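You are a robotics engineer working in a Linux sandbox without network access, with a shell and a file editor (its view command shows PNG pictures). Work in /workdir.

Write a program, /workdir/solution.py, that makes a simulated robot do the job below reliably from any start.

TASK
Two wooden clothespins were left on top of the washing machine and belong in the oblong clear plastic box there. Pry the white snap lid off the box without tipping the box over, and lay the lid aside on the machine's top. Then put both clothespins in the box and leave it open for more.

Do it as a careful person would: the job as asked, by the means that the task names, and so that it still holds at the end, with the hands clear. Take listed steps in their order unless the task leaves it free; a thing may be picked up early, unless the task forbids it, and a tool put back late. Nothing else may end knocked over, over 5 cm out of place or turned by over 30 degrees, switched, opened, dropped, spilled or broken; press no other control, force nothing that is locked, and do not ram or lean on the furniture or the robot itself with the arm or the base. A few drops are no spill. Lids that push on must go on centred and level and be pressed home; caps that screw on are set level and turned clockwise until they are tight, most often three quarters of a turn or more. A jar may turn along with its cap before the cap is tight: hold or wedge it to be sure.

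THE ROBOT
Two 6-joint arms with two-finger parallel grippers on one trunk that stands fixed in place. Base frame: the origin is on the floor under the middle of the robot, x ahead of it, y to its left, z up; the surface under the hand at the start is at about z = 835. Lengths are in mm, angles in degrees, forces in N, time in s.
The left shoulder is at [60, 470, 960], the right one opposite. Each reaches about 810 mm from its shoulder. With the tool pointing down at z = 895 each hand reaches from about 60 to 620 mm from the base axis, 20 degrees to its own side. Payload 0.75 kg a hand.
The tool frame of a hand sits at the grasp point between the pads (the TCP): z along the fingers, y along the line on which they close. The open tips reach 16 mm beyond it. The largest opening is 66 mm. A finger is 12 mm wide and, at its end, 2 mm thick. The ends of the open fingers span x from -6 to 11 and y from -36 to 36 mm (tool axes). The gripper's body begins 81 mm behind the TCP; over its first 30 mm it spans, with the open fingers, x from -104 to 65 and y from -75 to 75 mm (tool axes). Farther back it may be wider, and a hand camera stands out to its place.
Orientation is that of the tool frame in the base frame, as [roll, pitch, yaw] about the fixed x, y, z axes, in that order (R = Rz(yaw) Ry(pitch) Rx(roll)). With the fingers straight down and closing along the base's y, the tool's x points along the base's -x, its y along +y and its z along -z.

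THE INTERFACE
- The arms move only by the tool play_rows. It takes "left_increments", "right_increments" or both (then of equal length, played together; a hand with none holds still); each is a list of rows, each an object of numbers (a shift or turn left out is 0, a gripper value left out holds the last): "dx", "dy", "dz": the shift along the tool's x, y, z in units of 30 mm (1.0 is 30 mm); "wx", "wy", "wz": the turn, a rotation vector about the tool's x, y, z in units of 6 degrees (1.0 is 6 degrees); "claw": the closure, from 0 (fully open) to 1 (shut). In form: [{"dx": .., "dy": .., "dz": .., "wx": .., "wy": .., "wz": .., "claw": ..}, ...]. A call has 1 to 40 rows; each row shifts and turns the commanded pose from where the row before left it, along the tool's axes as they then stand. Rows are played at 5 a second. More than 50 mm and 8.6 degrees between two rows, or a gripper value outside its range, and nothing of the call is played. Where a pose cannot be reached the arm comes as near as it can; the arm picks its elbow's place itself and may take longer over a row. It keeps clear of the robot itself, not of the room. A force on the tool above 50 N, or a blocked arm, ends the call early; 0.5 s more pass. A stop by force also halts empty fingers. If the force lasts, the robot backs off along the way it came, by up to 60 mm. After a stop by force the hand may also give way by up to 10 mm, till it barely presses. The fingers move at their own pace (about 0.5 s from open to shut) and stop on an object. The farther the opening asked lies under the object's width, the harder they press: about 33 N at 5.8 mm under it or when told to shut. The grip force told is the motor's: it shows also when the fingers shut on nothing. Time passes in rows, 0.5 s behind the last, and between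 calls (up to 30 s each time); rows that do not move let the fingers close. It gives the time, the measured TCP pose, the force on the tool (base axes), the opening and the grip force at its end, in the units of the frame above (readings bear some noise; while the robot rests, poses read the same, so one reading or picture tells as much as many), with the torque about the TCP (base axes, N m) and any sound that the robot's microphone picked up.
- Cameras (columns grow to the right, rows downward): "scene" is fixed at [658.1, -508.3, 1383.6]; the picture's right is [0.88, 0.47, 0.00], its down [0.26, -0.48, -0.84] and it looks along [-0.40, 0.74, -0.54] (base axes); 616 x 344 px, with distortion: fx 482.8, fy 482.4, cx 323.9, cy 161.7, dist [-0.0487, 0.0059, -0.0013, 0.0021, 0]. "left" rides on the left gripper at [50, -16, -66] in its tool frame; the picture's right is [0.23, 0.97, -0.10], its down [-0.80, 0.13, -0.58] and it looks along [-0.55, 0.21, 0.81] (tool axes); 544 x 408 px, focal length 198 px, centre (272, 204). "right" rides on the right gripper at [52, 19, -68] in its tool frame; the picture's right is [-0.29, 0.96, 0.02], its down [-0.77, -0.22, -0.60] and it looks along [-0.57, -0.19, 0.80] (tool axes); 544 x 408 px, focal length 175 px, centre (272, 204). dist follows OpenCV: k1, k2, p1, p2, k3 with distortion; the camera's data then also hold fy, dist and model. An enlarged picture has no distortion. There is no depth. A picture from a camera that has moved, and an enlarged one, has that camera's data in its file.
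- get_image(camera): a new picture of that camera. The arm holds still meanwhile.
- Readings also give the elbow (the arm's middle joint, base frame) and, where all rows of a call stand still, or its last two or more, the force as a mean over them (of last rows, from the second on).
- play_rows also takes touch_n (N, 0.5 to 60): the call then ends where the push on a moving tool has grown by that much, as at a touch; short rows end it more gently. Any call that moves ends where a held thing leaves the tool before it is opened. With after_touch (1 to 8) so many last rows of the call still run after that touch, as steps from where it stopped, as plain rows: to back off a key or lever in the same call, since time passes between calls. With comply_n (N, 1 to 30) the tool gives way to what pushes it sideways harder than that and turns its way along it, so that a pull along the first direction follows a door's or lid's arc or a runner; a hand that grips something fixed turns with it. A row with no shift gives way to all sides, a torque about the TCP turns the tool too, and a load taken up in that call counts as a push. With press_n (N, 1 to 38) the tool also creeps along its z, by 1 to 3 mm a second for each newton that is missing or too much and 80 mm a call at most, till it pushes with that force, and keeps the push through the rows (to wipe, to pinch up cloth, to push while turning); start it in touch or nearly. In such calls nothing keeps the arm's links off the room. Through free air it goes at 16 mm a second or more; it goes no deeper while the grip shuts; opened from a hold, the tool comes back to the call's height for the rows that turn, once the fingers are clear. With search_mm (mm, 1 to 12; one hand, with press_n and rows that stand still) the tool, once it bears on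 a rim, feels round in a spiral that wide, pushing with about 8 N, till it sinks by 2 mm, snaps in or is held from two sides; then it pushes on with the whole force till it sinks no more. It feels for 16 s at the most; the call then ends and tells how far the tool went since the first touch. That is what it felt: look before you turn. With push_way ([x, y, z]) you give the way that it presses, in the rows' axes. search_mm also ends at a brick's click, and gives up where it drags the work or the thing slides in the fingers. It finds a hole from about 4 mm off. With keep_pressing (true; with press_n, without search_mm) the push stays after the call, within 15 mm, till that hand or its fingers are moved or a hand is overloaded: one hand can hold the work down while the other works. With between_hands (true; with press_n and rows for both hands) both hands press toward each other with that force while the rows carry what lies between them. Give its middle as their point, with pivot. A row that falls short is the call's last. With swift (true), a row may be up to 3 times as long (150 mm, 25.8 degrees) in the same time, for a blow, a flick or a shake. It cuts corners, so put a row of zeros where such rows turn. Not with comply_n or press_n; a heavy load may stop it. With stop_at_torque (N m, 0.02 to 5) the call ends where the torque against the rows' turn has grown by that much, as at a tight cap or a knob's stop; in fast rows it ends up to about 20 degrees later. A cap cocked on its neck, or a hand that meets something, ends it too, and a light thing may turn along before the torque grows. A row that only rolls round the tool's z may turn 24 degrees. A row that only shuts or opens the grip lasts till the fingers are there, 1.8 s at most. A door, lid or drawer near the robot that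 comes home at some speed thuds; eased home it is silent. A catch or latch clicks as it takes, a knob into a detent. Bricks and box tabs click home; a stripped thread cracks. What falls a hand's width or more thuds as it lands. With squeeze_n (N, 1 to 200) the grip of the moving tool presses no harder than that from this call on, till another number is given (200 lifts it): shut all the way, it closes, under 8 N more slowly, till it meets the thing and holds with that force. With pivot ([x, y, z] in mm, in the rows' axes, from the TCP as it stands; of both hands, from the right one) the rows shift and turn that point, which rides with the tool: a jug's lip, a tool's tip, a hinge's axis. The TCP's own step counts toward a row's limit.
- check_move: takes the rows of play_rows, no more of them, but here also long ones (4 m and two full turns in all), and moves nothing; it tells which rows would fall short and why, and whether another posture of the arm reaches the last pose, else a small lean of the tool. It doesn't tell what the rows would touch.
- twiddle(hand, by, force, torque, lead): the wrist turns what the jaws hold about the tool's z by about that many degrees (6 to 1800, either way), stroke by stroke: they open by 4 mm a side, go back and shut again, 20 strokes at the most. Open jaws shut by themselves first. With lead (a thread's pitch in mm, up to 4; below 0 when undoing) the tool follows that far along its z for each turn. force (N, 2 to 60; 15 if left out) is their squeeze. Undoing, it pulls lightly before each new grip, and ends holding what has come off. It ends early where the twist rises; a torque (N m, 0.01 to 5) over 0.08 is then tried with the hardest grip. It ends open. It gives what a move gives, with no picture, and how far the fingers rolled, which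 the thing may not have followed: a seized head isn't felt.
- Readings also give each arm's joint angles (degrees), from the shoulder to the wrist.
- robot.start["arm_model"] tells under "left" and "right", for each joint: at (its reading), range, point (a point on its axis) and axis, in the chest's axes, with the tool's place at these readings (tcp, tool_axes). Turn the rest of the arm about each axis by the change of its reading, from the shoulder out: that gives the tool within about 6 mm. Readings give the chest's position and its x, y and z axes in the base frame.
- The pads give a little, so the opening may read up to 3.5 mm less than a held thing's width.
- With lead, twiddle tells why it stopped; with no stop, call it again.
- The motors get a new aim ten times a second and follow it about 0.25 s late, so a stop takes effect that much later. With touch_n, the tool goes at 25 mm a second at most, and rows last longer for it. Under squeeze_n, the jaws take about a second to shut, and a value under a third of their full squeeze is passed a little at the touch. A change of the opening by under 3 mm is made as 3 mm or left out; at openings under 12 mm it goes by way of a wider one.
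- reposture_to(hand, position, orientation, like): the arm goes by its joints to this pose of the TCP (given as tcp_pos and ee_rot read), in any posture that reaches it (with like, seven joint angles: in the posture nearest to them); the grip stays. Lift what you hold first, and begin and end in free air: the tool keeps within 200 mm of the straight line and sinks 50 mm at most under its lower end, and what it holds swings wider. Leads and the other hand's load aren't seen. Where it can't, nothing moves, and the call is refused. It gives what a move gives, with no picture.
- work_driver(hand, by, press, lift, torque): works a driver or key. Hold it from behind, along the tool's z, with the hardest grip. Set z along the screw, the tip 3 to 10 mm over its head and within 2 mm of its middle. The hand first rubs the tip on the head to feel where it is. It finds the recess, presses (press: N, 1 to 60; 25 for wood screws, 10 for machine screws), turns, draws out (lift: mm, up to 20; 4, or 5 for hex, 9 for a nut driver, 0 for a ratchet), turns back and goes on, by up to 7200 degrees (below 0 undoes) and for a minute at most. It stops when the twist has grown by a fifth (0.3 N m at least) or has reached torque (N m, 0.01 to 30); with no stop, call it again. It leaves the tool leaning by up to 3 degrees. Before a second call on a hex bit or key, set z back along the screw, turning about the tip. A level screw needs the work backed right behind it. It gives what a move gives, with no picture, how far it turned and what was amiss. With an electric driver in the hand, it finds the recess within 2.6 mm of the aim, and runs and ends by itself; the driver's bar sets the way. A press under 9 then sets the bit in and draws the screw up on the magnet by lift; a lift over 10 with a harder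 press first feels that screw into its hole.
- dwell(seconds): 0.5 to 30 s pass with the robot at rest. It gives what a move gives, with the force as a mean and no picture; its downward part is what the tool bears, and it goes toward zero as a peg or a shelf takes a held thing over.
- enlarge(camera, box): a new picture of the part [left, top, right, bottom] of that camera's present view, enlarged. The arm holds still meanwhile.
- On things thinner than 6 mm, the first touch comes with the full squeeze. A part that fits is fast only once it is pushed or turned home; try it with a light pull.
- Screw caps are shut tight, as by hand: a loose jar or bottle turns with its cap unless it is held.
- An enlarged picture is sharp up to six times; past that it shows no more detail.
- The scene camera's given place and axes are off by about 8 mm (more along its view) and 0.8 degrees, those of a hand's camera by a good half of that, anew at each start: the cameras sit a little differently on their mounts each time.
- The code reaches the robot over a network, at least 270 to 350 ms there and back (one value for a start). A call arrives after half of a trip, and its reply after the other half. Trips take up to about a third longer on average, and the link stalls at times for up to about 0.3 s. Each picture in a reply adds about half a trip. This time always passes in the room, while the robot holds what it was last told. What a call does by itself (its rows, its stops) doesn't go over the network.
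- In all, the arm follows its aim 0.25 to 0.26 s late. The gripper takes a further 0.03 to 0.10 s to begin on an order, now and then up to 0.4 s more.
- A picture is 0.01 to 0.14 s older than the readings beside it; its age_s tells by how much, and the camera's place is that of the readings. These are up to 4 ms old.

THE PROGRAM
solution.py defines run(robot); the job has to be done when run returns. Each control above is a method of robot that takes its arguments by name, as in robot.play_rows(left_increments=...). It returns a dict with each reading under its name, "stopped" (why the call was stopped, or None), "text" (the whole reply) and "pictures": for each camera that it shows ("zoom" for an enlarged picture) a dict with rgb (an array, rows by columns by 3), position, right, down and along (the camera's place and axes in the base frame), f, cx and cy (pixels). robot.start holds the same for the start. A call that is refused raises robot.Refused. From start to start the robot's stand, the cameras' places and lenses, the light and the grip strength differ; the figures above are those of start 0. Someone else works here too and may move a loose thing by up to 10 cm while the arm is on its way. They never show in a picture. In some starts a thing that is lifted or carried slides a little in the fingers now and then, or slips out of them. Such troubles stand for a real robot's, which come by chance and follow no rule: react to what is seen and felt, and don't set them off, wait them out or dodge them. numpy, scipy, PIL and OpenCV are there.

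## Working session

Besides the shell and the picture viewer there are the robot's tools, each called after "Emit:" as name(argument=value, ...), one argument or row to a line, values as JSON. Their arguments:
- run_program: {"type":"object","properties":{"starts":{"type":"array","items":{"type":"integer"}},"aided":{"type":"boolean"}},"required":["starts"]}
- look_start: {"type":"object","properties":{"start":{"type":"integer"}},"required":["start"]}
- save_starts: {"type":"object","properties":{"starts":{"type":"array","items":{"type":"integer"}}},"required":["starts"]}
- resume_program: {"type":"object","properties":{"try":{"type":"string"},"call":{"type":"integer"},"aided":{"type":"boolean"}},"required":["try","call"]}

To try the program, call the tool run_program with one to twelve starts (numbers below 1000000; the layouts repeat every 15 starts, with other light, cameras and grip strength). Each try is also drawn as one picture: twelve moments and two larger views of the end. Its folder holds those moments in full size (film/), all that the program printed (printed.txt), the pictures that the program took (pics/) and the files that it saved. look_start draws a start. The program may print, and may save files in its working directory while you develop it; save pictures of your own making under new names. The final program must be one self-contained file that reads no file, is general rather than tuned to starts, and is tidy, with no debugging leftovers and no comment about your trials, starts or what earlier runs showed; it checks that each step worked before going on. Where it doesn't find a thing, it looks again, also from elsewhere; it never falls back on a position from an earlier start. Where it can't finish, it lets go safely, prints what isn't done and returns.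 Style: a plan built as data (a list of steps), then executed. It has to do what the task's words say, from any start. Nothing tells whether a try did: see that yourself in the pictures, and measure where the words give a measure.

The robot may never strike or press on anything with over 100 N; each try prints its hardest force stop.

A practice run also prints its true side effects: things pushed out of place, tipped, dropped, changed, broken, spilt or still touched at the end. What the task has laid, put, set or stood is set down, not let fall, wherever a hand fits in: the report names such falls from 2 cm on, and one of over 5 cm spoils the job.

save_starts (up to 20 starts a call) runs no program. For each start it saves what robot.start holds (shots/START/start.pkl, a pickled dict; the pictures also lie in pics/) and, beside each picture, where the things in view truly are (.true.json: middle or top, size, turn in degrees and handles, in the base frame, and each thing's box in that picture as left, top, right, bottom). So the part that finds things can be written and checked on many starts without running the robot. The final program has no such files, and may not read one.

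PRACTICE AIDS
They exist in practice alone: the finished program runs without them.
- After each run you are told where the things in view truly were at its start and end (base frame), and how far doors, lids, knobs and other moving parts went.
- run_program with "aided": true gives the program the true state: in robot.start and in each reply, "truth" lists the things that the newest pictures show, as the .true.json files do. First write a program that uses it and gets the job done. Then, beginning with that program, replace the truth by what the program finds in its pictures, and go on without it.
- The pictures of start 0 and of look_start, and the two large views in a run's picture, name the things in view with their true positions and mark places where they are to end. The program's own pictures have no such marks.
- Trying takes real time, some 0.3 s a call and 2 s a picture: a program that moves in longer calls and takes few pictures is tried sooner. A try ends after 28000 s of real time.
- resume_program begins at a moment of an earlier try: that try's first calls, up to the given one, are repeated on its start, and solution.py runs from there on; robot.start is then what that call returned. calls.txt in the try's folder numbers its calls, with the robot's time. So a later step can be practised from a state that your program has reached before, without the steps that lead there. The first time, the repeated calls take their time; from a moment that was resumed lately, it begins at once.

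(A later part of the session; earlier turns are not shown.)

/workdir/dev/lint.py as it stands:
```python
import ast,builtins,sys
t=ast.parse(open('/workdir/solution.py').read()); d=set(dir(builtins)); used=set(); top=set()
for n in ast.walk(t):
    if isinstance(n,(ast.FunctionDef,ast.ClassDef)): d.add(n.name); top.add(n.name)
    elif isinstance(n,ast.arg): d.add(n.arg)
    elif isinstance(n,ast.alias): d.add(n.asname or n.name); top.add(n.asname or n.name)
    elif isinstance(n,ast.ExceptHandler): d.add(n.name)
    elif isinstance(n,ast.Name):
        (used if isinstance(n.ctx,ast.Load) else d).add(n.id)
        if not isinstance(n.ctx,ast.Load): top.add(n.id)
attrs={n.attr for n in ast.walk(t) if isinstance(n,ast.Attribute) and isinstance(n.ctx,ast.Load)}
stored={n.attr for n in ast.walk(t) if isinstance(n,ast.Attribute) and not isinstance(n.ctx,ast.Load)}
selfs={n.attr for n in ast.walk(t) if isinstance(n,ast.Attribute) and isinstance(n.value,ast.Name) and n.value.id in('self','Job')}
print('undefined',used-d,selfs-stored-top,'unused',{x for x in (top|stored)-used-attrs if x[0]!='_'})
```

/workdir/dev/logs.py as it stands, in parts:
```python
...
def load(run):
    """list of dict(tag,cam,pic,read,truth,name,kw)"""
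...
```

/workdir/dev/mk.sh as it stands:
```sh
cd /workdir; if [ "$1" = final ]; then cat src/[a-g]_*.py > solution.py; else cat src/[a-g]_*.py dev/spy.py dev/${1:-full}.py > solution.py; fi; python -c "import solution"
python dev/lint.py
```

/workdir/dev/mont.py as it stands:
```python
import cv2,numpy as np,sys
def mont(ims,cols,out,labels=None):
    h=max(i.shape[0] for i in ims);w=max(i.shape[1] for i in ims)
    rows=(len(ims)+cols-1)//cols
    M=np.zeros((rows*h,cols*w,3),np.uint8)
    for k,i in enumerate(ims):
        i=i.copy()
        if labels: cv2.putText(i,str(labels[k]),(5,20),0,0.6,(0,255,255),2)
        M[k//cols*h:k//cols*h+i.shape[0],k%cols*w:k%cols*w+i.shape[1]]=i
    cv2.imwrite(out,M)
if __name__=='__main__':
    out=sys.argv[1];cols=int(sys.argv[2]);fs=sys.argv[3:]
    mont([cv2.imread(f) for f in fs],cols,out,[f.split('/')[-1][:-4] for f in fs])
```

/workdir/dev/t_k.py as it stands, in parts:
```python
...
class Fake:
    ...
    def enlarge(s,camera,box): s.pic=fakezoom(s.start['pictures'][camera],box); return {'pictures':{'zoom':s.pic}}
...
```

```bash
cd /workdir && cat src/d_camera.py src/e_planner.py
```

```text
GOOD_MATCH, SURE_MATCH = 0.45, 0.65


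class Camera:
    """One of the robot's cameras; arm is the one that it rides on, if any."""

    def __init__(self, rig, name, arm=None):
        self.robot, self.name, self.arm = rig.robot, name, arm
        self.wide = View(rig.start["pictures"][name])
        self.mount = arm.pose.inverse() @ self.wide.camera if arm else self.wide.camera
        self.tilt = 4.0 if arm else 0.8                 # by how much level things may seem tilted to it
        self.error = Pose(np.zeros(3), np.eye(3))       # its true place, in the frame of its given one
        self.calibrated = False

    def look(self, points, margin=0.0, hide_fingers=True):
        """An enlarged picture that takes in the points and so many mm around them."""
        self.wide.camera = (self.arm.pose @ self.mount if self.arm else self.mount) @ self.error
        size = self.wide.size
        around = np.vstack([points + margin * way for way in np.vstack([np.eye(3), -np.eye(3)])])
        pixels = np.clip(self.wide.pixels(around), 0, size)
        half = size / 2 * np.clip((np.ptp(pixels, axis=0) / size).max(), 0.25, 1.0)
        middle = np.clip((pixels.min(0) + pixels.max(0)) / 2, half, size - half)
        box = [int(round(value)) for value in (*(middle - half), *(middle + half))]
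        view = View(self.robot.enlarge(camera=self.name, box=box)["pictures"]["zoom"])
        tool, view.camera = view.camera @ self.mount.inverse(), view.camera @ self.error
        for finger in fingers(self.arm.gap) if self.arm and hide_fingers else []:
            view.hide(tool.at(finger.points))
        return view

    def find(self, shape, guess, doubt, tries=100, prepare=None):
        """Look for a shape near the guess; prepare may hide parts of the picture first."""
        points = guess.at(np.vstack([part.points for part in shape]))
        view = self.look(points, margin=min(doubt.level + 5, 120))
        if prepare:
            prepare(view)
        pose, match = locate(view, shape, guess, doubt, tries)
        near = np.all(np.abs(pose.p - guess.p) < doubt.sizes[:3] + 20)
        return Sighting(pose, near * match * min(outline(view, shape, pose).seen / 0.45, 1.0), view, self)

    def search(self, shape, guess, doubt, prepare=None):
        """Look for a shape near the guess and, failing that, as far off as someone may have put it."""
        sighting = self.find(shape, guess, doubt, 200, prepare)
        if sighting.match < GOOD_MATCH + 0.1:
            afar = self.find(shape, guess, replace(doubt, level=130, yaw=45), 900, prepare)
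            return max(sighting, afar, key=lambda found: found.match)
        return sighting

    def calibrate(self):
        """Find the camera's true place on its hand from where it sees the fingers."""
        self.error = Pose(np.zeros(3), np.eye(3))
        shape = fingers(self.arm.gap)
        tips = self.arm.pose.at([finger.points[0] for finger in shape])
        view = self.look(tips, margin=30, hide_fingers=False)
        tool = view.camera @ self.mount.inverse()
        seen, match = locate(view, shape, tool, Doubt(12, 12, 0.7, 0.7))
        self.calibrated = match > 0.6
        if self.calibrated:
            self.error = view.camera.inverse() @ tool @ seen.inverse() @ view.camera

    def realign(self, seen, known):
        """Turn a fixed camera so that a point it has seen comes in line with where that is known to be."""
        rays = unit((self.mount @ self.error).local([seen, known]))
        self.error = self.error @ Pose(np.zeros(3), turn(np.degrees(np.cross(*rays))))


@dataclass(frozen=True)
class Sighting:
    pose: Pose
    match: float
    view: View
    camera: Camera

    def crossed_with(self, other, point):
        """The pose, raised along the line of sight to one of its points toward where that crosses
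        the other sighting's line. If the two lie far apart, the thing has been moved in between."""
        points = np.array([sighting.pose.at(point) for sighting in (self, other)])
        lines = np.array([self.view.camera.p, other.view.camera.p]) - points
        lines /= lines[:, 2:]
        apart, closing = points[0] - points[1], lines[1] - lines[0]
        rise = apart @ closing / (closing @ closing + 0.15) if np.linalg.norm(apart) < 50 else 0.0
        return self.pose.shifted(lines[0] * np.clip(rise, 0, 30))


# ---------------------------------------------------------------- how to take a pin and put it in

def block(*layers):
    """Corners of a part of the hand, from layers (x from, x to, half width, z)."""
    return np.array([[x, side * y, z] for *span, y, z in layers for x in span for side in (1, -1)], float)


HAND = [block((-2, 9, 10, 16), (-25, 22, 41, -50), (-35, 25, 43, -81)),         # fingers
        block((35, 66, 35, -60), (35, 70, 35, -100)),                           # camera
        block((-35, 35, 75, -81), (-35, 35, 75, -130)),                         # rail
        block((-104, -35, 25, -81), (-104, -35, 25, -115))]                     # bracket
HAND_FACES = [ConvexHull(corners).equations for corners in HAND]


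def traced(loop, count=80):
    """Points evenly spread along a closed line."""
    loop = np.vstack([loop, loop[:1]])
    way = np.r_[0, np.cumsum(np.linalg.norm(np.diff(loop, axis=0), axis=1))]
    return np.column_stack([np.interp(np.linspace(0, way[-1], count), way, axis) for axis in loop.T])


RIM_POINTS = np.vstack([traced(ring(141, 72, 20, RIM)), traced(ring(155, 86, 26, RIM)), traced(ring(148, 80, 24, 35))])
LID_POINTS = traced(ring(162, 93, 28, 63))
PIN_POINTS = np.linspace([-50, 0, PIN_RADIUS], [50, 0, PIN_RADIUS], 15)
HOPELESS = 40.0                         # the cost from which a pose is not tried


def clearance(tool, points):
    """How far the points are from a hand at that pose."""
    local = tool.local(points)
    return min((local @ faces[:, :3].T + faces[:, 3]).max(1).min() for faces in HAND_FACES)


def strain(arm, tool, room):
    """The cost of a pose that leaves the hand so little room or stretches the arm."""
    return max(12 - room, 0) + max(4 - room, 0) + max(14 - arm.chain.slack(tool), 0) ** 2 / 6


@dataclass(frozen=True)
class Choice:
    cost: float
    tool: Pose                          # in the frame of the pin or the box


def cheapest(arm, frame, choices):
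    for choice in sorted(choices, key=lambda choice: choice.cost)[:5]:
        if choice.cost < HOPELESS and arm.chain.reaches(frame @ choice.tool, slack=2):
            return choice
    return Choice(np.inf, None)


@dataclass(frozen=True)
class Grip:
    """A way to hold a pin: near the end that points back to the arm, which leans over from there."""
    arm: Arm
    dip: float
    offset: float

    @property
    def tool(self):
        return tool_pose([-self.offset, 0, -4], 0, self.dip)

    def pick(self, pin, obstacles):
        """How to come down on a lying pin; the hand may lean sideways."""
        choices, table = [], pin.p[2] - PIN_RADIUS
        for lean in (0, 8, -8, 15, -15, 21, -21, 27, -27, 33, -33):
            tool = self.tool.turned([lean, 0, 0], np.zeros(3))
            room = min(clearance(pin @ tool, obstacles), (pin @ tool).at(np.vstack(HAND[1:]))[:, 2].min() - table)
            choices.append(Choice(strain(self.arm, pin @ tool, room) + (lean / 7.5) ** 2, tool))
        return cheapest(self.arm, pin, choices)

    def place(self, box, scale):
        """How to lay the pin in the box, far end first; the fingers are too wide to reach the floor."""
        choices, rest, tool = [], FLOOR + PIN_RADIUS, self.tool
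        for slope, lean, back in itertools.product((9, 13, 17, 21), (0, 8, 16, 24), (-12, -4, 4, 12)):
            rise = np.sin(np.radians(slope))
            drop = PIN_LENGTH / 2 * rise
            depth = RIM * scale - rest - drop - self.offset * rise
            middle = np.array([back * self.arm.sign, -1.3 * depth * np.tan(np.radians(lean)), rest + drop])
            pin = Pose(middle, turn([-lean, 0, 0]) @ turn(UP * 90 * (1 + self.arm.sign)) @ turn([0, slope, 0]))
            cost = strain(self.arm, box @ pin @ tool, clearance(pin @ tool, RIM_POINTS * scale))
            choices.append(Choice(cost + 0.9 * (drop - 8) + 0.05 * lean + 0.1 * abs(back), pin @ tool))
        return cheapest(self.arm, box, choices)


def facing_away(pin, arm):
    """The pin's pose with its x pointing away from the arm's shoulder."""
    return pin if pin.R[:, 0] @ (pin.p - arm.chain.shoulder) > 0 else pin.turned(UP * 180, pin.p)
```

```bash
cd /workdir && R=runs/043_start600 && sed -n '96,135p' $R/calls.txt | tr '\n' ';' && python dev/mont.py /tmp/m600.png 3 $R/pics/100_zoom.png $R/pics/102_zoom.png $R/pics/115_zoom.png $R/pics/119_zoom.png $R/pics/121_zoom.png $R/pics/131_zoom.png && ls $R/film
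```

```text
96 200.7 s enlarge;97 207.6 s play_rows;98 208.9 s play_rows;99 210.0 s play_rows;100 211.3 s play_rows;101 217.0 s play_rows;102 219.7 s play_rows;103 221.0 s play_rows;104 221.4 s enlarge;105 222.7 s enlarge;106 225.4 s play_rows;107 225.7 s enlarge;108 227.1 s enlarge;109 230.0 s play_rows;110 232.8 s play_rows;111 233.2 s enlarge;112 234.7 s enlarge;113 237.5 s play_rows;114 240.2 s play_rows;115 240.6 s enlarge;116 242.1 s enlarge;117 244.9 s play_rows;118 247.6 s play_rows;119 248.0 s enlarge;120 249.4 s enlarge;121 252.3 s play_rows;122 252.7 s enlarge;123 256.4 s play_rows;124 256.8 s enlarge;125 258.1 s enlarge;126 260.7 s play_rows;127 261.1 s enlarge;128 262.5 s enlarge;129 265.4 s play_rows;130 268.1 s play_rows;131 268.4 s enlarge;132 269.9 s enlarge;133 272.8 s play_rows;134 275.4 s play_rows;135 275.8 s enlarge;00_0s.png
01_31s.png
02_50s.png
03_79s.png
04_107s.png
05_131s.png
06_165s.png
07_196s.png
08_248s.png
09_308s.png
10_363s.png
11_432s.png
```

View /tmp/m600.png

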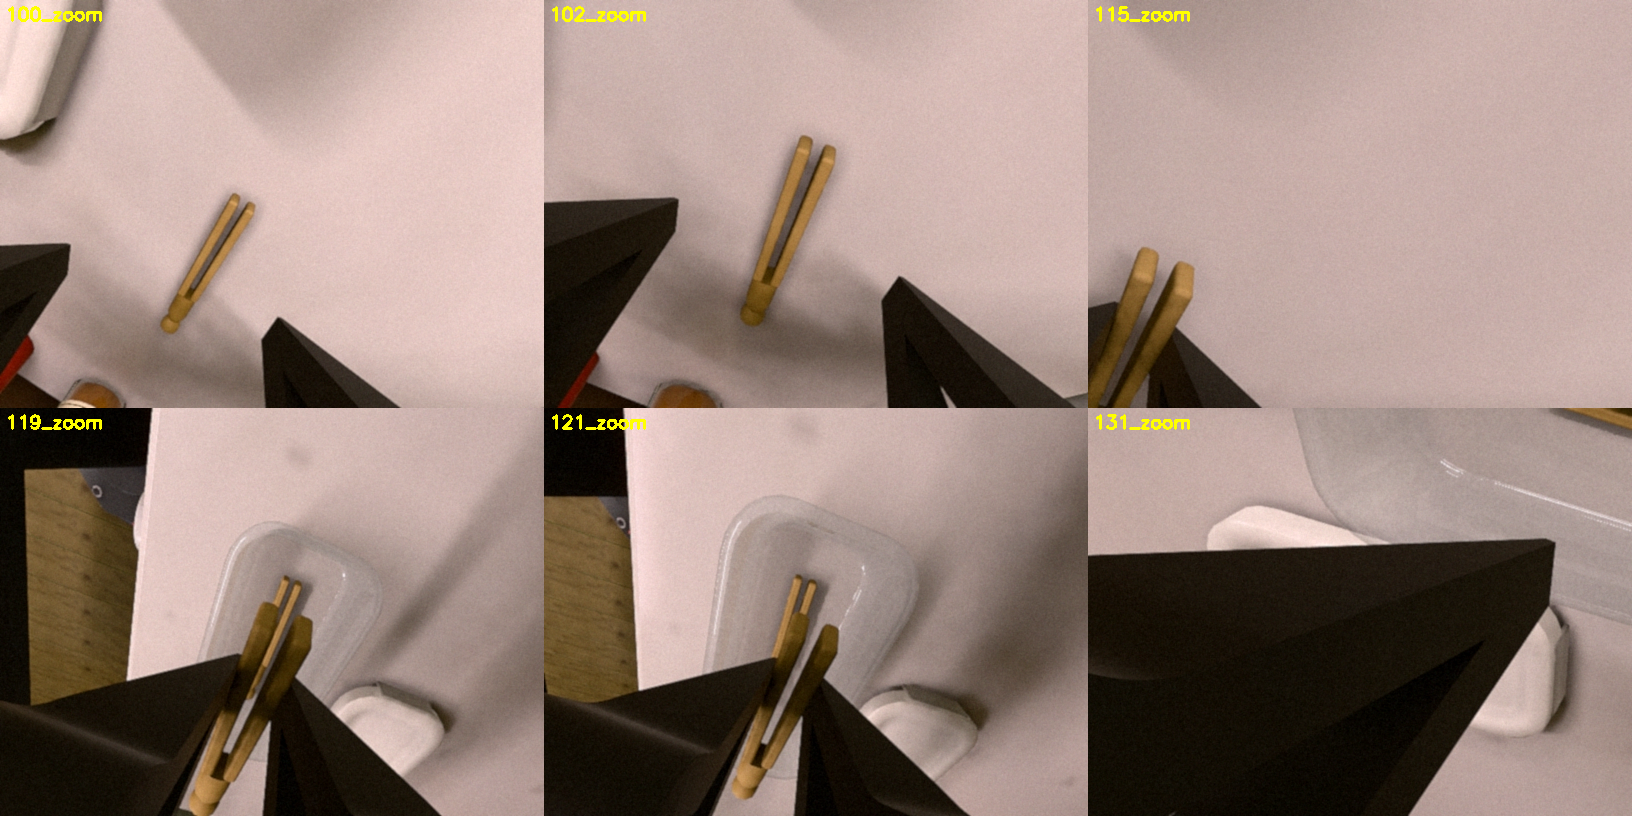

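```bash
cd /workdir && R=runs/043_start600 && python - <<'E'
import cv2,json,numpy as np
R='runs/043_start600/pics/'
ims=[]
for n in ('115','119','121','072','074'):
    im=cv2.imread(R+n+'_zoom.png'); j=json.load(open(R+n+'_zoom.json'))
    print(n,{k:(np.round(v,2).tolist() if not isinstance(v,str) else v) for k,v in j.items()})
    f,cx,cy=j.get('f') or j.get('fx'),j['cx'],j['cy']
    F=1100.
    M=np.array([[f/F,0,cx-f/F*(300+F*0.12)],[0,f/F,cy-f/F*(330-F*0.0)]])
    ims.append(cv2.warpAffine(im,M,(500,700),flags=cv2.WARP_INVERSE_MAP|cv2.INTER_CUBIC))
cv2.imwrite('/tmp/m.png',np.hstack(ims[:3]))
E
```

```text
115 {'position': [477.4, 73.5, 946.6], 'right': [-0.59, 0.79, -0.16], 'down': [0.45, 0.49, 0.75], 'along': [0.67, 0.37, -0.64], 'f': 326.2, 'cx': 33.8, 'cy': 382.7, 'age_s': 0.13}
119 {'position': [381.1, 96.8, 1091.0], 'right': [0.92, 0.37, -0.11], 'down': [0.35, -0.67, 0.65], 'along': [0.17, -0.64, -0.75], 'f': 309.8, 'cx': 244.4, 'cy': 322.5, 'age_s': 0.12}
121 {'position': [392.1, 76.1, 1043.6], 'right': [0.94, 0.34, -0.05], 'down': [0.29, -0.71, 0.64], 'along': [0.18, -0.62, -0.76], 'f': 269.5, 'cx': 235.6, 'cy': 316.2, 'age_s': 0.13}
072 {'position': [382.5, 98.3, 1092.7], 'right': [0.92, 0.38, -0.11], 'down': [0.35, -0.67, 0.65], 'along': [0.17, -0.64, -0.75], 'f': 311.2, 'cx': 246.9, 'cy': 323.9, 'age_s': 0.13}
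074 {'position': [393.6, 73.3, 1032.5], 'right': [0.94, 0.33, -0.04], 'down': [0.27, -0.7, 0.66], 'along': [0.19, -0.63, -0.75], 'f': 271.8, 'cx': 242.3, 'cy': 318.9, 'age_s': 0.11}
```

View /tmp/m.png

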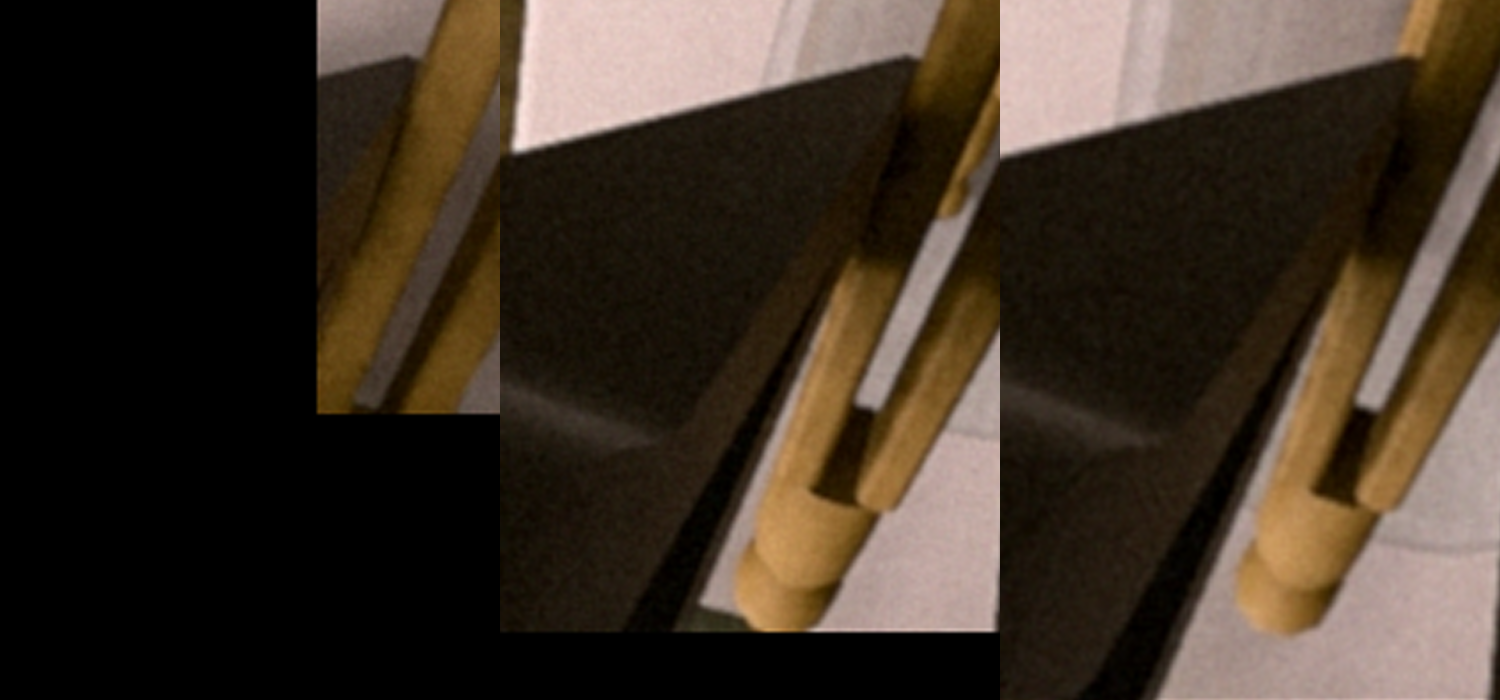

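```bash
cd /workdir && cmp solution.py /tmp/solution_f3.py && echo same; sed -n '84,98p' runs/043_start600/calls.txt | tr '\n' ';'
cat > solution.py <<'E'
def run(robot):
    s = robot.start
    print(s.get("time"), s.get("left_finger_gap"), s.get("left_grip_force"), s.get("left_tcp_pos"))
    for k in range(14):
        r = robot.dwell(seconds=0.5)
        print(r["time"], r["left_finger_gap"], r["left_grip_force"], r.get("heard"), r["stopped"])
        p = robot.get_image(camera="scene")
        print("   ", [(t.get("name"), t.get("middle") or t.get("top")) for t in p["truth"] if "pin" in str(t.get("name"))])
E
```

```text
same
84 179.6 s play_rows;85 180.9 s play_rows;86 182.2 s play_rows;87 183.4 s play_rows;88 184.5 s play_rows;89 185.8 s play_rows;90 187.2 s play_rows;91 187.6 s enlarge;92 190.5 s play_rows;93 195.8 s play_rows;94 196.2 s enlarge;95 200.3 s play_rows;96 200.7 s enlarge;97 207.6 s play_rows;98 208.9 s play_rows;
```

Emit:
resume_program(
  try="043_start600",
  call=95,
  aided=true,
)

```text
start 600: the program ran to its end; ended at 227 s after 28 calls; force stops 0; side effects: clothespin is still touched; picture: runs/044_start600/film.png
truly, at the start (base frame, mm): food box middle [416.0, -8.0, 877.0], turned 96.0 degrees; wooden clothespin middle [438.0, 168.0, 854.0], turned 96.0 degrees; wooden clothespin middle [534.0, 173.0, 854.0], turned -161.0 degrees; lid middle [416.0, -8.0, 906.0], turned 96.0 degrees; washing machine program dial middle [290.0, 4.0, 773.0], turned to -0.0 degrees (shut 0.0, open 315.0); washing machine power button middle [314.0, -149.0, 757.0], slid to -0.0 (shut 0.0, open 2.0); washing machine soap drawer middle [362.0, 193.0, 766.0], slid to 0.0 (shut 0.0, open 200.0); washing machine start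 button middle [325.0, -254.0, 757.0], slid to -0.0 (shut 0.0, open 2.0)
truly, at the end (base frame, mm): food box middle [417.0, -9.0, 877.0], turned 95.0 degrees; wooden clothespin middle [416.0, -14.0, 858.0], turned 97.0 degrees; food box top [417.0, -9.0, 851.0], turned 95.0 degrees; wooden clothespin middle [411.0, -3.0, 959.0], turned 95.0 degrees; lid middle [547.0, -83.0, 865.0], turned 95.0 degrees; washing machine program dial middle [290.0, 4.0, 773.0], turned to -0.0 degrees (shut 0.0, open 315.0); washing machine soap drawer middle [362.0, 193.0, 766.0], slid to 0.0 (shut 0.0, open 200.0); washing machine power button middle [314.0, -149.0, 757.0], slid to -0.0 (shut 0.0, open 2.0); washing machine start button middle [325.0, -254.0, 757.0], slid to -0.0 (shut 0.0, open 2.0); cider vinegar bottle middle [757.0, 172.0, 954.0], turned -44.0 degrees; pillar candle middle [778.0, 60.0, 882.0], turned 44.0 degrees; apple cider bottle middle [803.0, -150.0, 954.0], turned 97.0 degrees
truly, parts that move: washing machine program dial turns from 0 (shut) to 315 (open) degrees: -0 at the start, -0 to -0 on the way, -0 at the end; washing machine power button slides from 0 (shut) to 2 (open) mm: -0 at the start, -0 to -0 on the way, -0 at the end; washing machine soap drawer slides from 0 (shut) to 200 (open) mm: 0 at the start, 0 to 0 on the way, 0 at the end; washing machine start button slides from 0 (shut) to 2 (open) mm: -0 at the start, -0 to -0 on the way, -0 at the end; washing machine door turns from 0 (shut) to 130 (open) degrees: 0 at the start, 0 to 0 on the way, 0 at the end
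200.3 12.9 26.2 [407.4, 24.0, 975.7]
201.7 12.9 26.0 None None
    [('wooden clothespin', None), ('wooden clothespin', None)]
203.6 12.9 26.2 None None
    [('wooden clothespin', None), ('wooden clothespin', None)]
205.5 12.9 25.5 None None
    [('wooden clothespin', None), ('wooden clothespin', None)]
207.4 12.9 26.6 None None
    [('wooden clothespin', None), ('wooden clothespin', None)]
209.3 12.9 26.3 None None
    [('wooden clothespin', None), ('wooden clothespin', None)]
211.2 12.9 26.5 None None
    [('wooden clothespin', None), ('wooden clothespin', None)]
213.1 12.9 25.9 None None
    [('wooden clothespin', None), ('wooden clothespin', None)]
215.0 12.9 26.3 None None
    [('wooden clothespin', None), ('wooden clothespin', None)]
216.9 12.9 26.2 None None
    [('wooden clothespin', None), ('wooden clothespin', None)]
218.8 12.9 25.8 None None
    [('wooden clothespin', None), ('wooden clothespin', None)]
220.7 12.9 26.4 None None
    [('wooden clothespin', None), ('wooden clothespin', None)]
222.6 12.9 26.2 None None
    [('wooden clothespin', None), ('wooden clothespin', None)]
224.5 12.9 25.7 None None
    [('wooden clothespin', None), ('wooden clothespin', None)]
226.4 12.9 26.3 None None
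    [('wooden clothespin', None), ('wooden clothespin', None)]
```

```bash
cd /workdir && cat > solution.py <<'E'
def run(robot):
    s = robot.start
    print(s.get("text")[:900])
    for k in range(3):
        p = robot.get_image(camera="scene")
        print("   ", [t for t in p["truth"] if "pin" in str(t.get("name"))])
        p = robot.get_image(camera="left")
E
```

```text
(no output)
```

Emit:
resume_program(
  try="043_start600",
  call=97,
  aided=true,
)

```text
start 600: the program ran to its end; ended at 211 s after 6 calls; force stops 0; side effects: clothespin is still touched; picture: runs/045_start600/film.png
truly, at the start (base frame, mm): food box middle [416.0, -8.0, 877.0], turned 96.0 degrees; wooden clothespin middle [438.0, 168.0, 854.0], turned 96.0 degrees; wooden clothespin middle [534.0, 173.0, 854.0], turned -161.0 degrees; lid middle [416.0, -8.0, 906.0], turned 96.0 degrees; washing machine program dial middle [290.0, 4.0, 773.0], turned to -0.0 degrees (shut 0.0, open 315.0); washing machine power button middle [314.0, -149.0, 757.0], slid to -0.0 (shut 0.0, open 2.0); washing machine soap drawer middle [362.0, 193.0, 766.0], slid to 0.0 (shut 0.0, open 200.0); washing machine start button middle [325.0, -254.0, 757.0], slid to -0.0 (shut 0.0, open 2.0)
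truly, at the end (base frame, mm): food box middle [417.0, -9.0, 877.0], turned 95.0 degrees; wooden clothespin middle [418.0, -18.0, 859.0], turned 97.0 degrees; food box top [417.0, -9.0, 851.0], turned 95.0 degrees; wooden clothespin middle [421.0, -10.0, 875.0], turned 96.0 degrees; lid middle [547.0, -83.0, 865.0], turned 95.0 degrees; washing machine program dial middle [290.0, 4.0, 773.0], turned to -0.0 degrees (shut 0.0, open 315.0); washing machine soap drawer middle [362.0, 193.0, 766.0], slid to 0.0 (shut 0.0, open 200.0); cider vinegar bottle middle [757.0, 172.0, 954.0], turned -44.0 degrees; apple cider bottle middle [803.0, -150.0, 954.0], turned 97.0 degrees
truly, parts that move: washing machine program dial turns from 0 (shut) to 315 (open) degrees: -0 at the start, -0 to -0 on the way, -0 at the end; washing machine power button slides from 0 (shut) to 2 (open) mm: -0 at the start, -0 to -0 on the way, -0 at the end; washing machine soap drawer slides from 0 (shut) to 200 (open) mm: 0 at the start, 0 to 0 on the way, 0 at the end; washing machine start button slides from 0 (shut) to 2 (open) mm: -0 at the start, -0 to -0 on the way, -0 at the end
time: 207.6
left_tcp_pos: [416.9, 16.3, 891.4]
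left_ee_rot: [176.4, 0.8, 92.9]
left_ft_force: [2.8, -2.6, 10.2]
left_ft_torque: [-0.03, 0.13, 0.03]
left_finger_gap: 12.9
left_grip_force: 26.2
left_joint angles: [52.7, 50.2, 0.0, 42.7, -2.5, 84.4, -34.2]
left_elbow: [223.1, 255.9, 1105.9]
right_tcp_pos: [233.4, -252.6, 1079.7]
right_ee_rot: [179.4, 0.6, 179.9]
right_ft_force: [7.8, 8.4, 2.9]
right_ft_torque: [0.35, -0.21, 0.03]
right_finger_gap: 66.0
right_grip_force: 0.0
right_joint angles: [51.5, -15.8, 0.0, 103.0, 0.0, 92.0, 51.5]
right_elbow: [45.1, -488.8, 1265.0]
left joints allow a turn about the tool's z of: [140.0, -210.0]
chest position: [-0.2, -0.1, 960.1]
chest axes: [[1.0, 0.0, 0.0001], [0.0, 1.0, -0.0001], [-0.0001, 0.0001, 1.0]]
    [{'name': 'wooden clothespin', 'centre': [418.0, -17.0, 859.0], 'size': [105.0, 14.0, 14.0], 'yaw': 97.0, 'tilt': 10, 'foot_top_z': [849.0, 869.0]}, {'name': 'wooden clothespin', 'centre': [421.0, -10.0, 876.0], 'size': [105.0, 14.0, 14.0], 'yaw': 96.0, 'tilt': 8, 'foot_top_z': [862.0, 890.0]}]
    [{'name': 'wooden clothespin', 'centre': [418.0, -17.0, 859.0], 'size': [105.0, 14.0, 14.0], 'yaw': 97.0, 'tilt': 8, 'foot_top_z': [850.0, 868.0]}, {'name': 'wooden clothespin', 'centre': [421.0, -10.0, 875.0], 'size': [105.0, 14.0, 14.0], 'yaw': 96.0, 'tilt': 7, 'foot_top_z': [862.0, 888.0]}]
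    [{'name': 'wooden clothespin', 'centre': [418.0, -18.0, 859.0], 'size': [105.0, 14.0, 14.0], 'yaw': 97.0, 'tilt': 7, 'foot_top_z': [850.0, 868.0]}, {'name': 'wooden clothespin', 'centre': [421.0, -10.0, 875.0], 'size': [105.0, 14.0, 14.0], 'yaw': 96.0, 'tilt': 7, 'foot_top_z': [862.0, 888.0]}]
```

```bash
cd /workdir; cat > solution.py <<'E'
def run(robot):
    s = robot.start
    print([l for l in s.get("text").split("\n") if not l.startswith(("right", "chest", "left_joint", "left_elbow", "left joints"))])
    p = robot.get_image(camera="scene")
    print("   ", [(t["centre"], t["yaw"], t.get("tilt")) for t in p["truth"] if "pin" in str(t.get("name"))])
    p = robot.get_image(camera="left")
    p = robot.enlarge(camera="scene", box=[240, 100, 420, 230])
E
```

```text
(no output)
```

Emit:
resume_program(
  try="043_start600",
  call=98,
  aided=true,
)

```text
start 600: the program ran to its end; ended at 211 s after 3 calls; force stops 0; side effects: clothespin is still touched; picture: runs/046_start600/film.png
truly, at the start (base frame, mm): food box middle [416.0, -8.0, 877.0], turned 96.0 degrees; wooden clothespin middle [438.0, 168.0, 854.0], turned 96.0 degrees; wooden clothespin middle [534.0, 173.0, 854.0], turned -161.0 degrees; lid middle [416.0, -8.0, 906.0], turned 96.0 degrees; washing machine program dial middle [290.0, 4.0, 773.0], turned to -0.0 degrees (shut 0.0, open 315.0); washing machine power button middle [314.0, -149.0, 757.0], slid to -0.0 (shut 0.0, open 2.0); washing machine soap drawer middle [362.0, 193.0, 766.0], slid to 0.0 (shut 0.0, open 200.0); washing machine start button middle [325.0, -254.0, 757.0], slid to -0.0 (shut 0.0, open 2.0)
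truly, at the end (base frame, mm): food box middle [417.0, -9.0, 877.0], turned 95.0 degrees; wooden clothespin middle [416.0, -18.0, 858.0], turned 98.0 degrees; food box top [417.0, -9.0, 851.0], turned 95.0 degrees; wooden clothespin middle [426.0, -8.0, 869.0], turned 108.0 degrees; lid middle [547.0, -83.0, 865.0], turned 95.0 degrees; washing machine program dial middle [290.0, 4.0, 773.0], turned to -0.0 degrees (shut 0.0, open 315.0); washing machine soap drawer middle [362.0, 193.0, 766.0], slid to 0.0 (shut 0.0, open 200.0); cider vinegar bottle middle [757.0, 172.0, 954.0], turned -44.0 degrees; apple cider bottle middle [803.0, -150.0, 954.0], turned 97.0 degrees
truly, parts that move: washing machine program dial turns from 0 (shut) to 315 (open) degrees: -0 at the start, -0 to -0 on the way, -0 at the end; washing machine power button slides from 0 (shut) to 2 (open) mm: -0 at the start, -0 to -0 on the way, -0 at the end; washing machine soap drawer slides from 0 (shut) to 200 (open) mm: 0 at the start, 0 to 0 on the way, 0 at the end; washing machine start button slides from 0 (shut) to 2 (open) mm: -0 at the start, -0 to -0 on the way, -0 at the end
['time: 208.9', 'left_tcp_pos: [415.5, 16.8, 884.2]', 'left_ee_rot: [177.0, 0.3, 92.9]', 'left_ft_force: [2.5, -3.0, 5.7]', 'left_mean force: [3.02, -3.59, 6.77]', 'left_ft_torque: [0.2, 0.05, -0.05]', 'left_finger_gap: 21.9', 'left_grip_force: 0.1']
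    [([416.0, -18.0, 858.0], 98.0, 0), ([426.0, -8.0, 869.0], 108.0, 39)]
```

Emit:
resume_program(
  try="043_start600",
  call=100,
  aided=true,
)

```text
start 600: the program ran to its end; ended at 213 s after 3 calls; force stops 0; side effects: clothespin is still touched; picture: runs/047_start600/film.png
truly, at the start (base frame, mm): food box middle [416.0, -8.0, 877.0], turned 96.0 degrees; wooden clothespin middle [438.0, 168.0, 854.0], turned 96.0 degrees; wooden clothespin middle [534.0, 173.0, 854.0], turned -161.0 degrees; lid middle [416.0, -8.0, 906.0], turned 96.0 degrees; washing machine program dial middle [290.0, 4.0, 773.0], turned to -0.0 degrees (shut 0.0, open 315.0); washing machine power button middle [314.0, -149.0, 757.0], slid to -0.0 (shut 0.0, open 2.0); washing machine soap drawer middle [362.0, 193.0, 766.0], slid to 0.0 (shut 0.0, open 200.0); washing machine start button middle [325.0, -254.0, 757.0], slid to -0.0 (shut 0.0, open 2.0)
truly, at the end (base frame, mm): food box middle [417.0, -9.0, 877.0], turned 95.0 degrees; wooden clothespin middle [398.0, -14.0, 858.0], turned 96.0 degrees; food box top [417.0, -9.0, 851.0], turned 95.0 degrees; wooden clothespin middle [418.0, -10.0, 870.0], turned 96.0 degrees; washing machine program dial middle [290.0, 4.0, 773.0], turned to -0.0 degrees (shut 0.0, open 315.0); lid middle [547.0, -83.0, 865.0], turned 95.0 degrees; washing machine soap drawer middle [362.0, 193.0, 766.0], slid to 0.0 (shut 0.0, open 200.0); cider vinegar bottle middle [757.0, 172.0, 954.0], turned -44.0 degrees; apple cider bottle middle [803.0, -150.0, 954.0], turned 97.0 degrees
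truly, parts that move: washing machine program dial turns from 0 (shut) to 315 (open) degrees: -0 at the start, -0 to -0 on the way, -0 at the end; washing machine power button slides from 0 (shut) to 2 (open) mm: -0 at the start, -0 to -0 on the way, -0 at the end; washing machine soap drawer slides from 0 (shut) to 200 (open) mm: 0 at the start, 0 to 0 on the way, 0 at the end; washing machine start button slides from 0 (shut) to 2 (open) mm: -0 at the start, -0 to -0 on the way, -0 at the end
['time: 211.3', 'left_tcp_pos: [413.5, 17.6, 885.8]', 'left_ee_rot: [177.3, -0.4, 92.9]', 'left_ft_force: [9.0, -12.1, 3.9]', 'left_ft_torque: [0.18, 0.23, -0.01]', 'left_finger_gap: 17.7', 'left_grip_force: 23.7', 'stopped in row 1 (left hand): the held thing left the tool; the commanded pose is now the measured one']
    [([398.0, -14.0, 858.0], 96.0, 0), ([418.0, -10.0, 870.0], 96.0, 44)]
```

```bash
cd /workdir && cp /tmp/solution_f3.py solution.py; cat dev/mk.sh; ls dev | tr '\n' ' '; echo; cat dev/log*.py 2>/dev/null | head -70; ls src; ls runs/*/log.pkl | wc -l
```

```text
cd /workdir; if [ "$1" = final ]; then cat src/[a-g]_*.py > solution.py; else cat src/[a-g]_*.py dev/spy.py dev/${1:-full}.py > solution.py; fi; python -c "import solution"
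python dev/lint.py
ba.py c1.py c2.py c3.py e1.py e2.py e3.py e4.py e5.py e6.py e7.py e8.py e9.py ed.py fits.pkl fits.py full.py kin.py lean.py lib0.py lib1.py lint.py logs.py m1.png m2.png mk.sh mont.py noscene.py o.sh p.sh p0.py pics.sh pre.py replay.py slip.py spy.py sysid.py t.py t1.py t2.py t3.py t4.py t5.py t6.py t7.py t_a.py t_b.py t_c.py t_d.py t_e.py t_f.py t_false.py t_false2.py t_g.py t_h.py t_i.py t_j.py t_k.py t_l.py t_m.py t_mc.py t_n.py t_o.py t_rings.py t_touch.py t_touch2.py t_var.py t_var2.py v0.py v1.py v2.py v3.py v4.py v5.py vis.py 
import pickle,glob,cv2,numpy as np,sys
sys.path.insert(0,'/workdir/dev'); sys.path.insert(0,'/workdir')
from mont import mont
np.set_printoptions(precision=1,suppress=True,linewidth=200)
def load(run):
    """list of dict(tag,cam,pic,read,truth,name,kw)"""
    L=pickle.load(open(run+'/log.pkl','rb')); out=[]; read=None; truth=None
    for name,kw,tag,d in L:
        if 'left_tcp_pos' in d: read=d
        if 'truth' in d: truth=d['truth']
        for c,p in d['pictures'].items():
            p=dict(p); p['rgb']=cv2.imdecode(p['rgb'],1)
            out.append(dict(tag=tag,cam=kw.get('camera',c),pic=p,read=read,truth=truth,name=name,kw=kw,start=L[0][3]))
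    return out
a_motion.py
b_vision.py
c_shapes.py
d_camera.py
e_planner.py
f_job.py
g_plan.py
115
```

```bash
cd /workdir && cat dev/spy.py dev/full.py dev/lean.py dev/ed.py; python - <<'E'
import pickle,glob
for f in sorted(glob.glob('runs/*/log.pkl')):
    if int(f.split('/')[1][:3])<26: continue
    L=pickle.load(open(f,'rb')); out=[]
    last={}
    for name,kw,tag,d in L:
        if name=='play_rows':
            for s in ('left','right'):
                r=kw.get(s+'_increments')
                if r and 'claw' in r[0] and ('lay the cloth' in str(tag) or 'stow' in str(tag)):
                    want=66*(1-r[0]['claw'])
                    if want<60: out.append(f"{last.get(s)}>{want:.1f}={d[s+'_finger_gap']}/{d[s+'_grip_force']}")
        for s in ('left','right'):
            if s+'_finger_gap' in d: last[s]=d[s+'_finger_gap']
    print(f.split('/')[1],' '.join(out))
E
```

```text
import pickle, time
np.set_printoptions(precision=1,suppress=True,linewidth=200)
class Spy:
    def __init__(s,robot):
        global SPY; SPY=s
        s.r=robot; s.start=robot.start; s.Refused=robot.Refused; s.log=[]; s.truth=None; s.tag=''; s.note('start',{},robot.start); s.n=0
    def note(s,name,kw,rep):
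        if 'truth' in rep: s.truth=rep['truth']
        d={k:v for k,v in rep.items() if k not in('pictures','text')}
        d['pictures']={c:{k:(v if k!='rgb' else cv2.imencode('.png',v)[1]) for k,v in p.items()} for c,p in rep.get('pictures',{}).items()}
        s.log.append((name,{k:v for k,v in kw.items() if 'incr' not in k},s.tag,d))
    def save(s): pickle.dump(s.log,open('log.pkl','wb'))
    def __getattr__(s,name):
        def f(**kw):
            rep=getattr(s.r,name)(**kw); s.note(name,kw,rep); return rep
        return f
    def thing(s,name,k=0): return [t for t in s.truth if t['name']==name and 'centre' in t][k]
    def state(s,*names):
        return ' '.join(f"{t['name'][-3:]}{[int(v) for v in t['centre']]}y{t['yaw']:.0f}t{t['tilt']:.0f}".replace(' ','') for t in s.truth or [] if t['name'][-3:] in(names or('box','lid')) and 'centre' in t and 'yaw' in t)
_trace=trace_pin
def trace_pin(view,pin0):
    pin,n=_trace(view,pin0); im=np.ascontiguousarray(view.rgb[:,:,::-1].astype(np.uint8))
    for p in view.pixels(pin.at(PIN_POINTS*(1,1,0))): cv2.circle(im,tuple(np.round(p).astype(int).tolist()),2,(255,0,0),-1)
    cv2.putText(im,f'{SPY.n} {SPY.tag} {n}',(5,im.shape[0]-8),0,0.6,(0,255,0),2); cv2.imwrite(f'fit{SPY.n:02d}.jpg',im); SPY.n+=1
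    SPY.log[-1][1].setdefault('fits',[]).append(dict(camera=astuple(view.camera),guess=astuple(pin0),doubt=(1,1,1,1),pose=astuple(pin),match=n,hidden=cv2.imencode('.png',view.hidden)[1],tries=0,shape=[]))
    return pin,n
_locate=locate
def locate(view,shape,guess,doubt,tries=100):
    pose,m=_locate(view,shape,guess,doubt,tries)
    im=np.ascontiguousarray(view.rgb[:,:,::-1].astype(np.uint8))
    for p in outline(view,shape,pose).pixels: cv2.circle(im,tuple(np.round(p*16).astype(int).tolist()),12,(0,0,255),-1,cv2.LINE_AA,4)
    cv2.putText(im,f'{SPY.n} {SPY.tag} {m:.2f}',(5,im.shape[0]-8),0,0.6,(0,255,0),2); cv2.imwrite(f'fit{SPY.n:02d}.jpg',im); SPY.n+=1
    SPY.log[-1][1].setdefault('fits',[]).append(dict(camera=astuple(view.camera),guess=astuple(guess),doubt=astuple(doubt),pose=astuple(pose),match=m,hidden=cv2.imencode('.png',view.hidden)[1],tries=tries,shape=[astuple(p) for p in shape]))
    return pose,m
_run=run
def run(robot):
    global PLAN
    r=Spy(robot); out=open('out.txt','w'); notes=[]
    def say(*a): print(*a,file=out,flush=True)
    def tap(name):
        f=getattr(Job,name)
        def g(*a,**k):
            v=f(*a,**k); notes.append(f'{name[:5]}={round(float(v),2 if abs(v)<3 else 0)}'); return v
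        setattr(Job,name,g)
    for name in('touch_down','slope_of_lid','box_stands','wood_seen','overhang'): tap(name)
    def wrap(step):
        def act(job):
            r.tag=step.action.__name__; n=len(r.log); err=''; notes.clear(); r.job=job
            try: step.action(job)
            except Setback as e: err='!! '+str(e)[:200]; raise
            finally:
                fits=[round(f['match'],2) for l in r.log[n:] for f in l[1].get('fits',[])]
                extra={'hold_box':lambda:np.round([*job.sizes,job.scale],3).tolist(),'choose_spot':lambda:job.spot,
                  'choose_grip':lambda:f'{job.grip.arm.side} {job.grip.dip} {job.grip.offset} {job.grip.pick(job.pin,job.obstacles).cost:.0f} {job.grip.place(job.box,job.scale).cost:.0f}'}.get(r.tag,lambda:'')
                try: extra=extra()
                except Exception: extra=''
                say(f"#{n}-{len(r.log)-1} t{job.rig.readings['time']:.0f} {r.tag} f{r.n-len(fits)}{fits} {extra} {' '.join(notes)} gap {job.left.gap:.1f} {job.right.gap:.1f}",[l[3]['heard'] for l in r.log[n:] if l[3].get('heard')] or '',r.state('box','pin' if 'pin' in r.tag else 'lid') if err or r.tag in('hold_box','pry','lift_lid','lay_lid_aside','pick_pin','stow_pin') else '',err)
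        return replace(step,action=act)
    PLAN=[wrap(s) for s in PLAN]
    try: _run(r)
    finally: r.save()
_pick=Job.pick_pin
def pick_pin(self):
    _pick(self)
    if self.stowed: self.grip=replace(self.grip,offset=self.grip.offset-22)
_stow=Job.stow_pin
def stow_pin(self):
    if not self.stowed: return _stow(self)
    arm=self.grip.arm; self.put_back[arm]=[]; box=self.seen[arm]; tool=self.place_in(box)
    tool=tool.shifted([-10*arm.sign-(tool@self.grip.tool.inverse()).p[0],0,0]); self.place_in=lambda b:tool
    self.rig.move({arm:[box@tool.shifted(UP*70),box@tool.shifted(UP*-2)]},step=6,free=False); self.leave_box(tool); print('leans',self.pin_leans,SPY.state('box','pin'))
PLAN=[replace(s,action={'pick_pin':pick_pin,'stow_pin':stow_pin}.get(s.action.__name__,s.action)) for s in PLAN]
_run=run
def run(robot):
    global PLAN
    r=Spy(robot); out=open('out.txt','w'); notes=[]
    def say(*a): print(*a,file=out,flush=True)
    def tap(name):
        f=getattr(Job,name)
        def g(*a,**k):
            v=f(*a,**k); notes.append(f'{name[:5]}={round(float(v),2 if abs(v)<3 else 0)}'); return v
        setattr(Job,name,g)
    for name in('touch_down','slope_of_lid','box_stands','wood_seen','overhang'): tap(name)
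    def wrap(step):
        def act(job):
            r.tag=step.action.__name__; n=len(r.log); err=''; notes.clear(); r.job=job
            try: step.action(job)
            except Setback as e: err='!! '+str(e)[:200]; raise
            finally:
                fits=[round(f['match'],2) for l in r.log[n:] for f in l[1].get('fits',[])]
                extra={'hold_box':lambda:np.round([*job.sizes,job.scale],3).tolist(),'choose_spot':lambda:job.spot,
                  'choose_grip':lambda:f'{job.grip.arm.side} {job.grip.dip} {job.grip.offset} {job.grip.pick(job.pin,job.obstacles).cost:.0f} {job.grip.place(job.box,job.scale).cost:.0f}'}.get(r.tag,lambda:'')
                try: extra=extra()
                except Exception: extra=''
                say(f"#{n}-{len(r.log)-1} t{job.rig.readings['time']:.0f} {r.tag} f{r.n-len(fits)}{fits} {extra} {' '.join(notes)} gap {job.left.gap:.1f} {job.right.gap:.1f}",[l[3]['heard'] for l in r.log[n:] if l[3].get('heard')] or '',r.state('box','pin' if 'pin' in r.tag else 'lid') if err or r.tag in('hold_box','pry','lift_lid','lay_lid_aside','pick_pin','stow_pin') else '',err)
        return replace(step,action=act)
    PLAN=[wrap(s) for s in PLAN]
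    try: _run(r)
    finally: r.save()
def sub(path,old,new):
    s=open(path).read(); assert s.count(old)==1,(path,s.count(old),old[:60]); open(path,'w').write(s.replace(old,new))
def between(path,a,b,new):
    s=open(path).read(); i=s.index(a); j=s.index(b,i) if b else len(s); open(path,'w').write(s[:i]+new+s[j:])
A,B,C,D,E,F,G=['/workdir/src/'+n+'.py' for n in('a_motion','b_vision','c_shapes','d_camera','e_planner','f_job','g_plan')]
026_start101 
026_start103 
026_start104 
026_start107 
026_start108 
027_start104 
027_start107 
027_start109 
027_start110 
027_start111 
027_start112 
028_start113 
028_start114 
028_start115 
028_start116 
028_start117 
028_start118 
028_start119 
028_start120 
028_start122 
028_start123 
029_start113 
029_start117 
029_start119 
029_start124 
029_start125 
029_start127 
030_start108 
030_start119 
030_start124 
030_start125 
031_start0 
031_start16 
031_start19 
031_start5 
033_start302 
033_start304 
033_start310 
033_start312 
033_start313 
040_start18 
040_start302 
040_start312 
040_start5003 
040_start5015 
040_start5076 
040_start5082 
040_start999999 
042_start5068 
042_start5082 
042_start5095 
042_start5111 
042_start5119 
```

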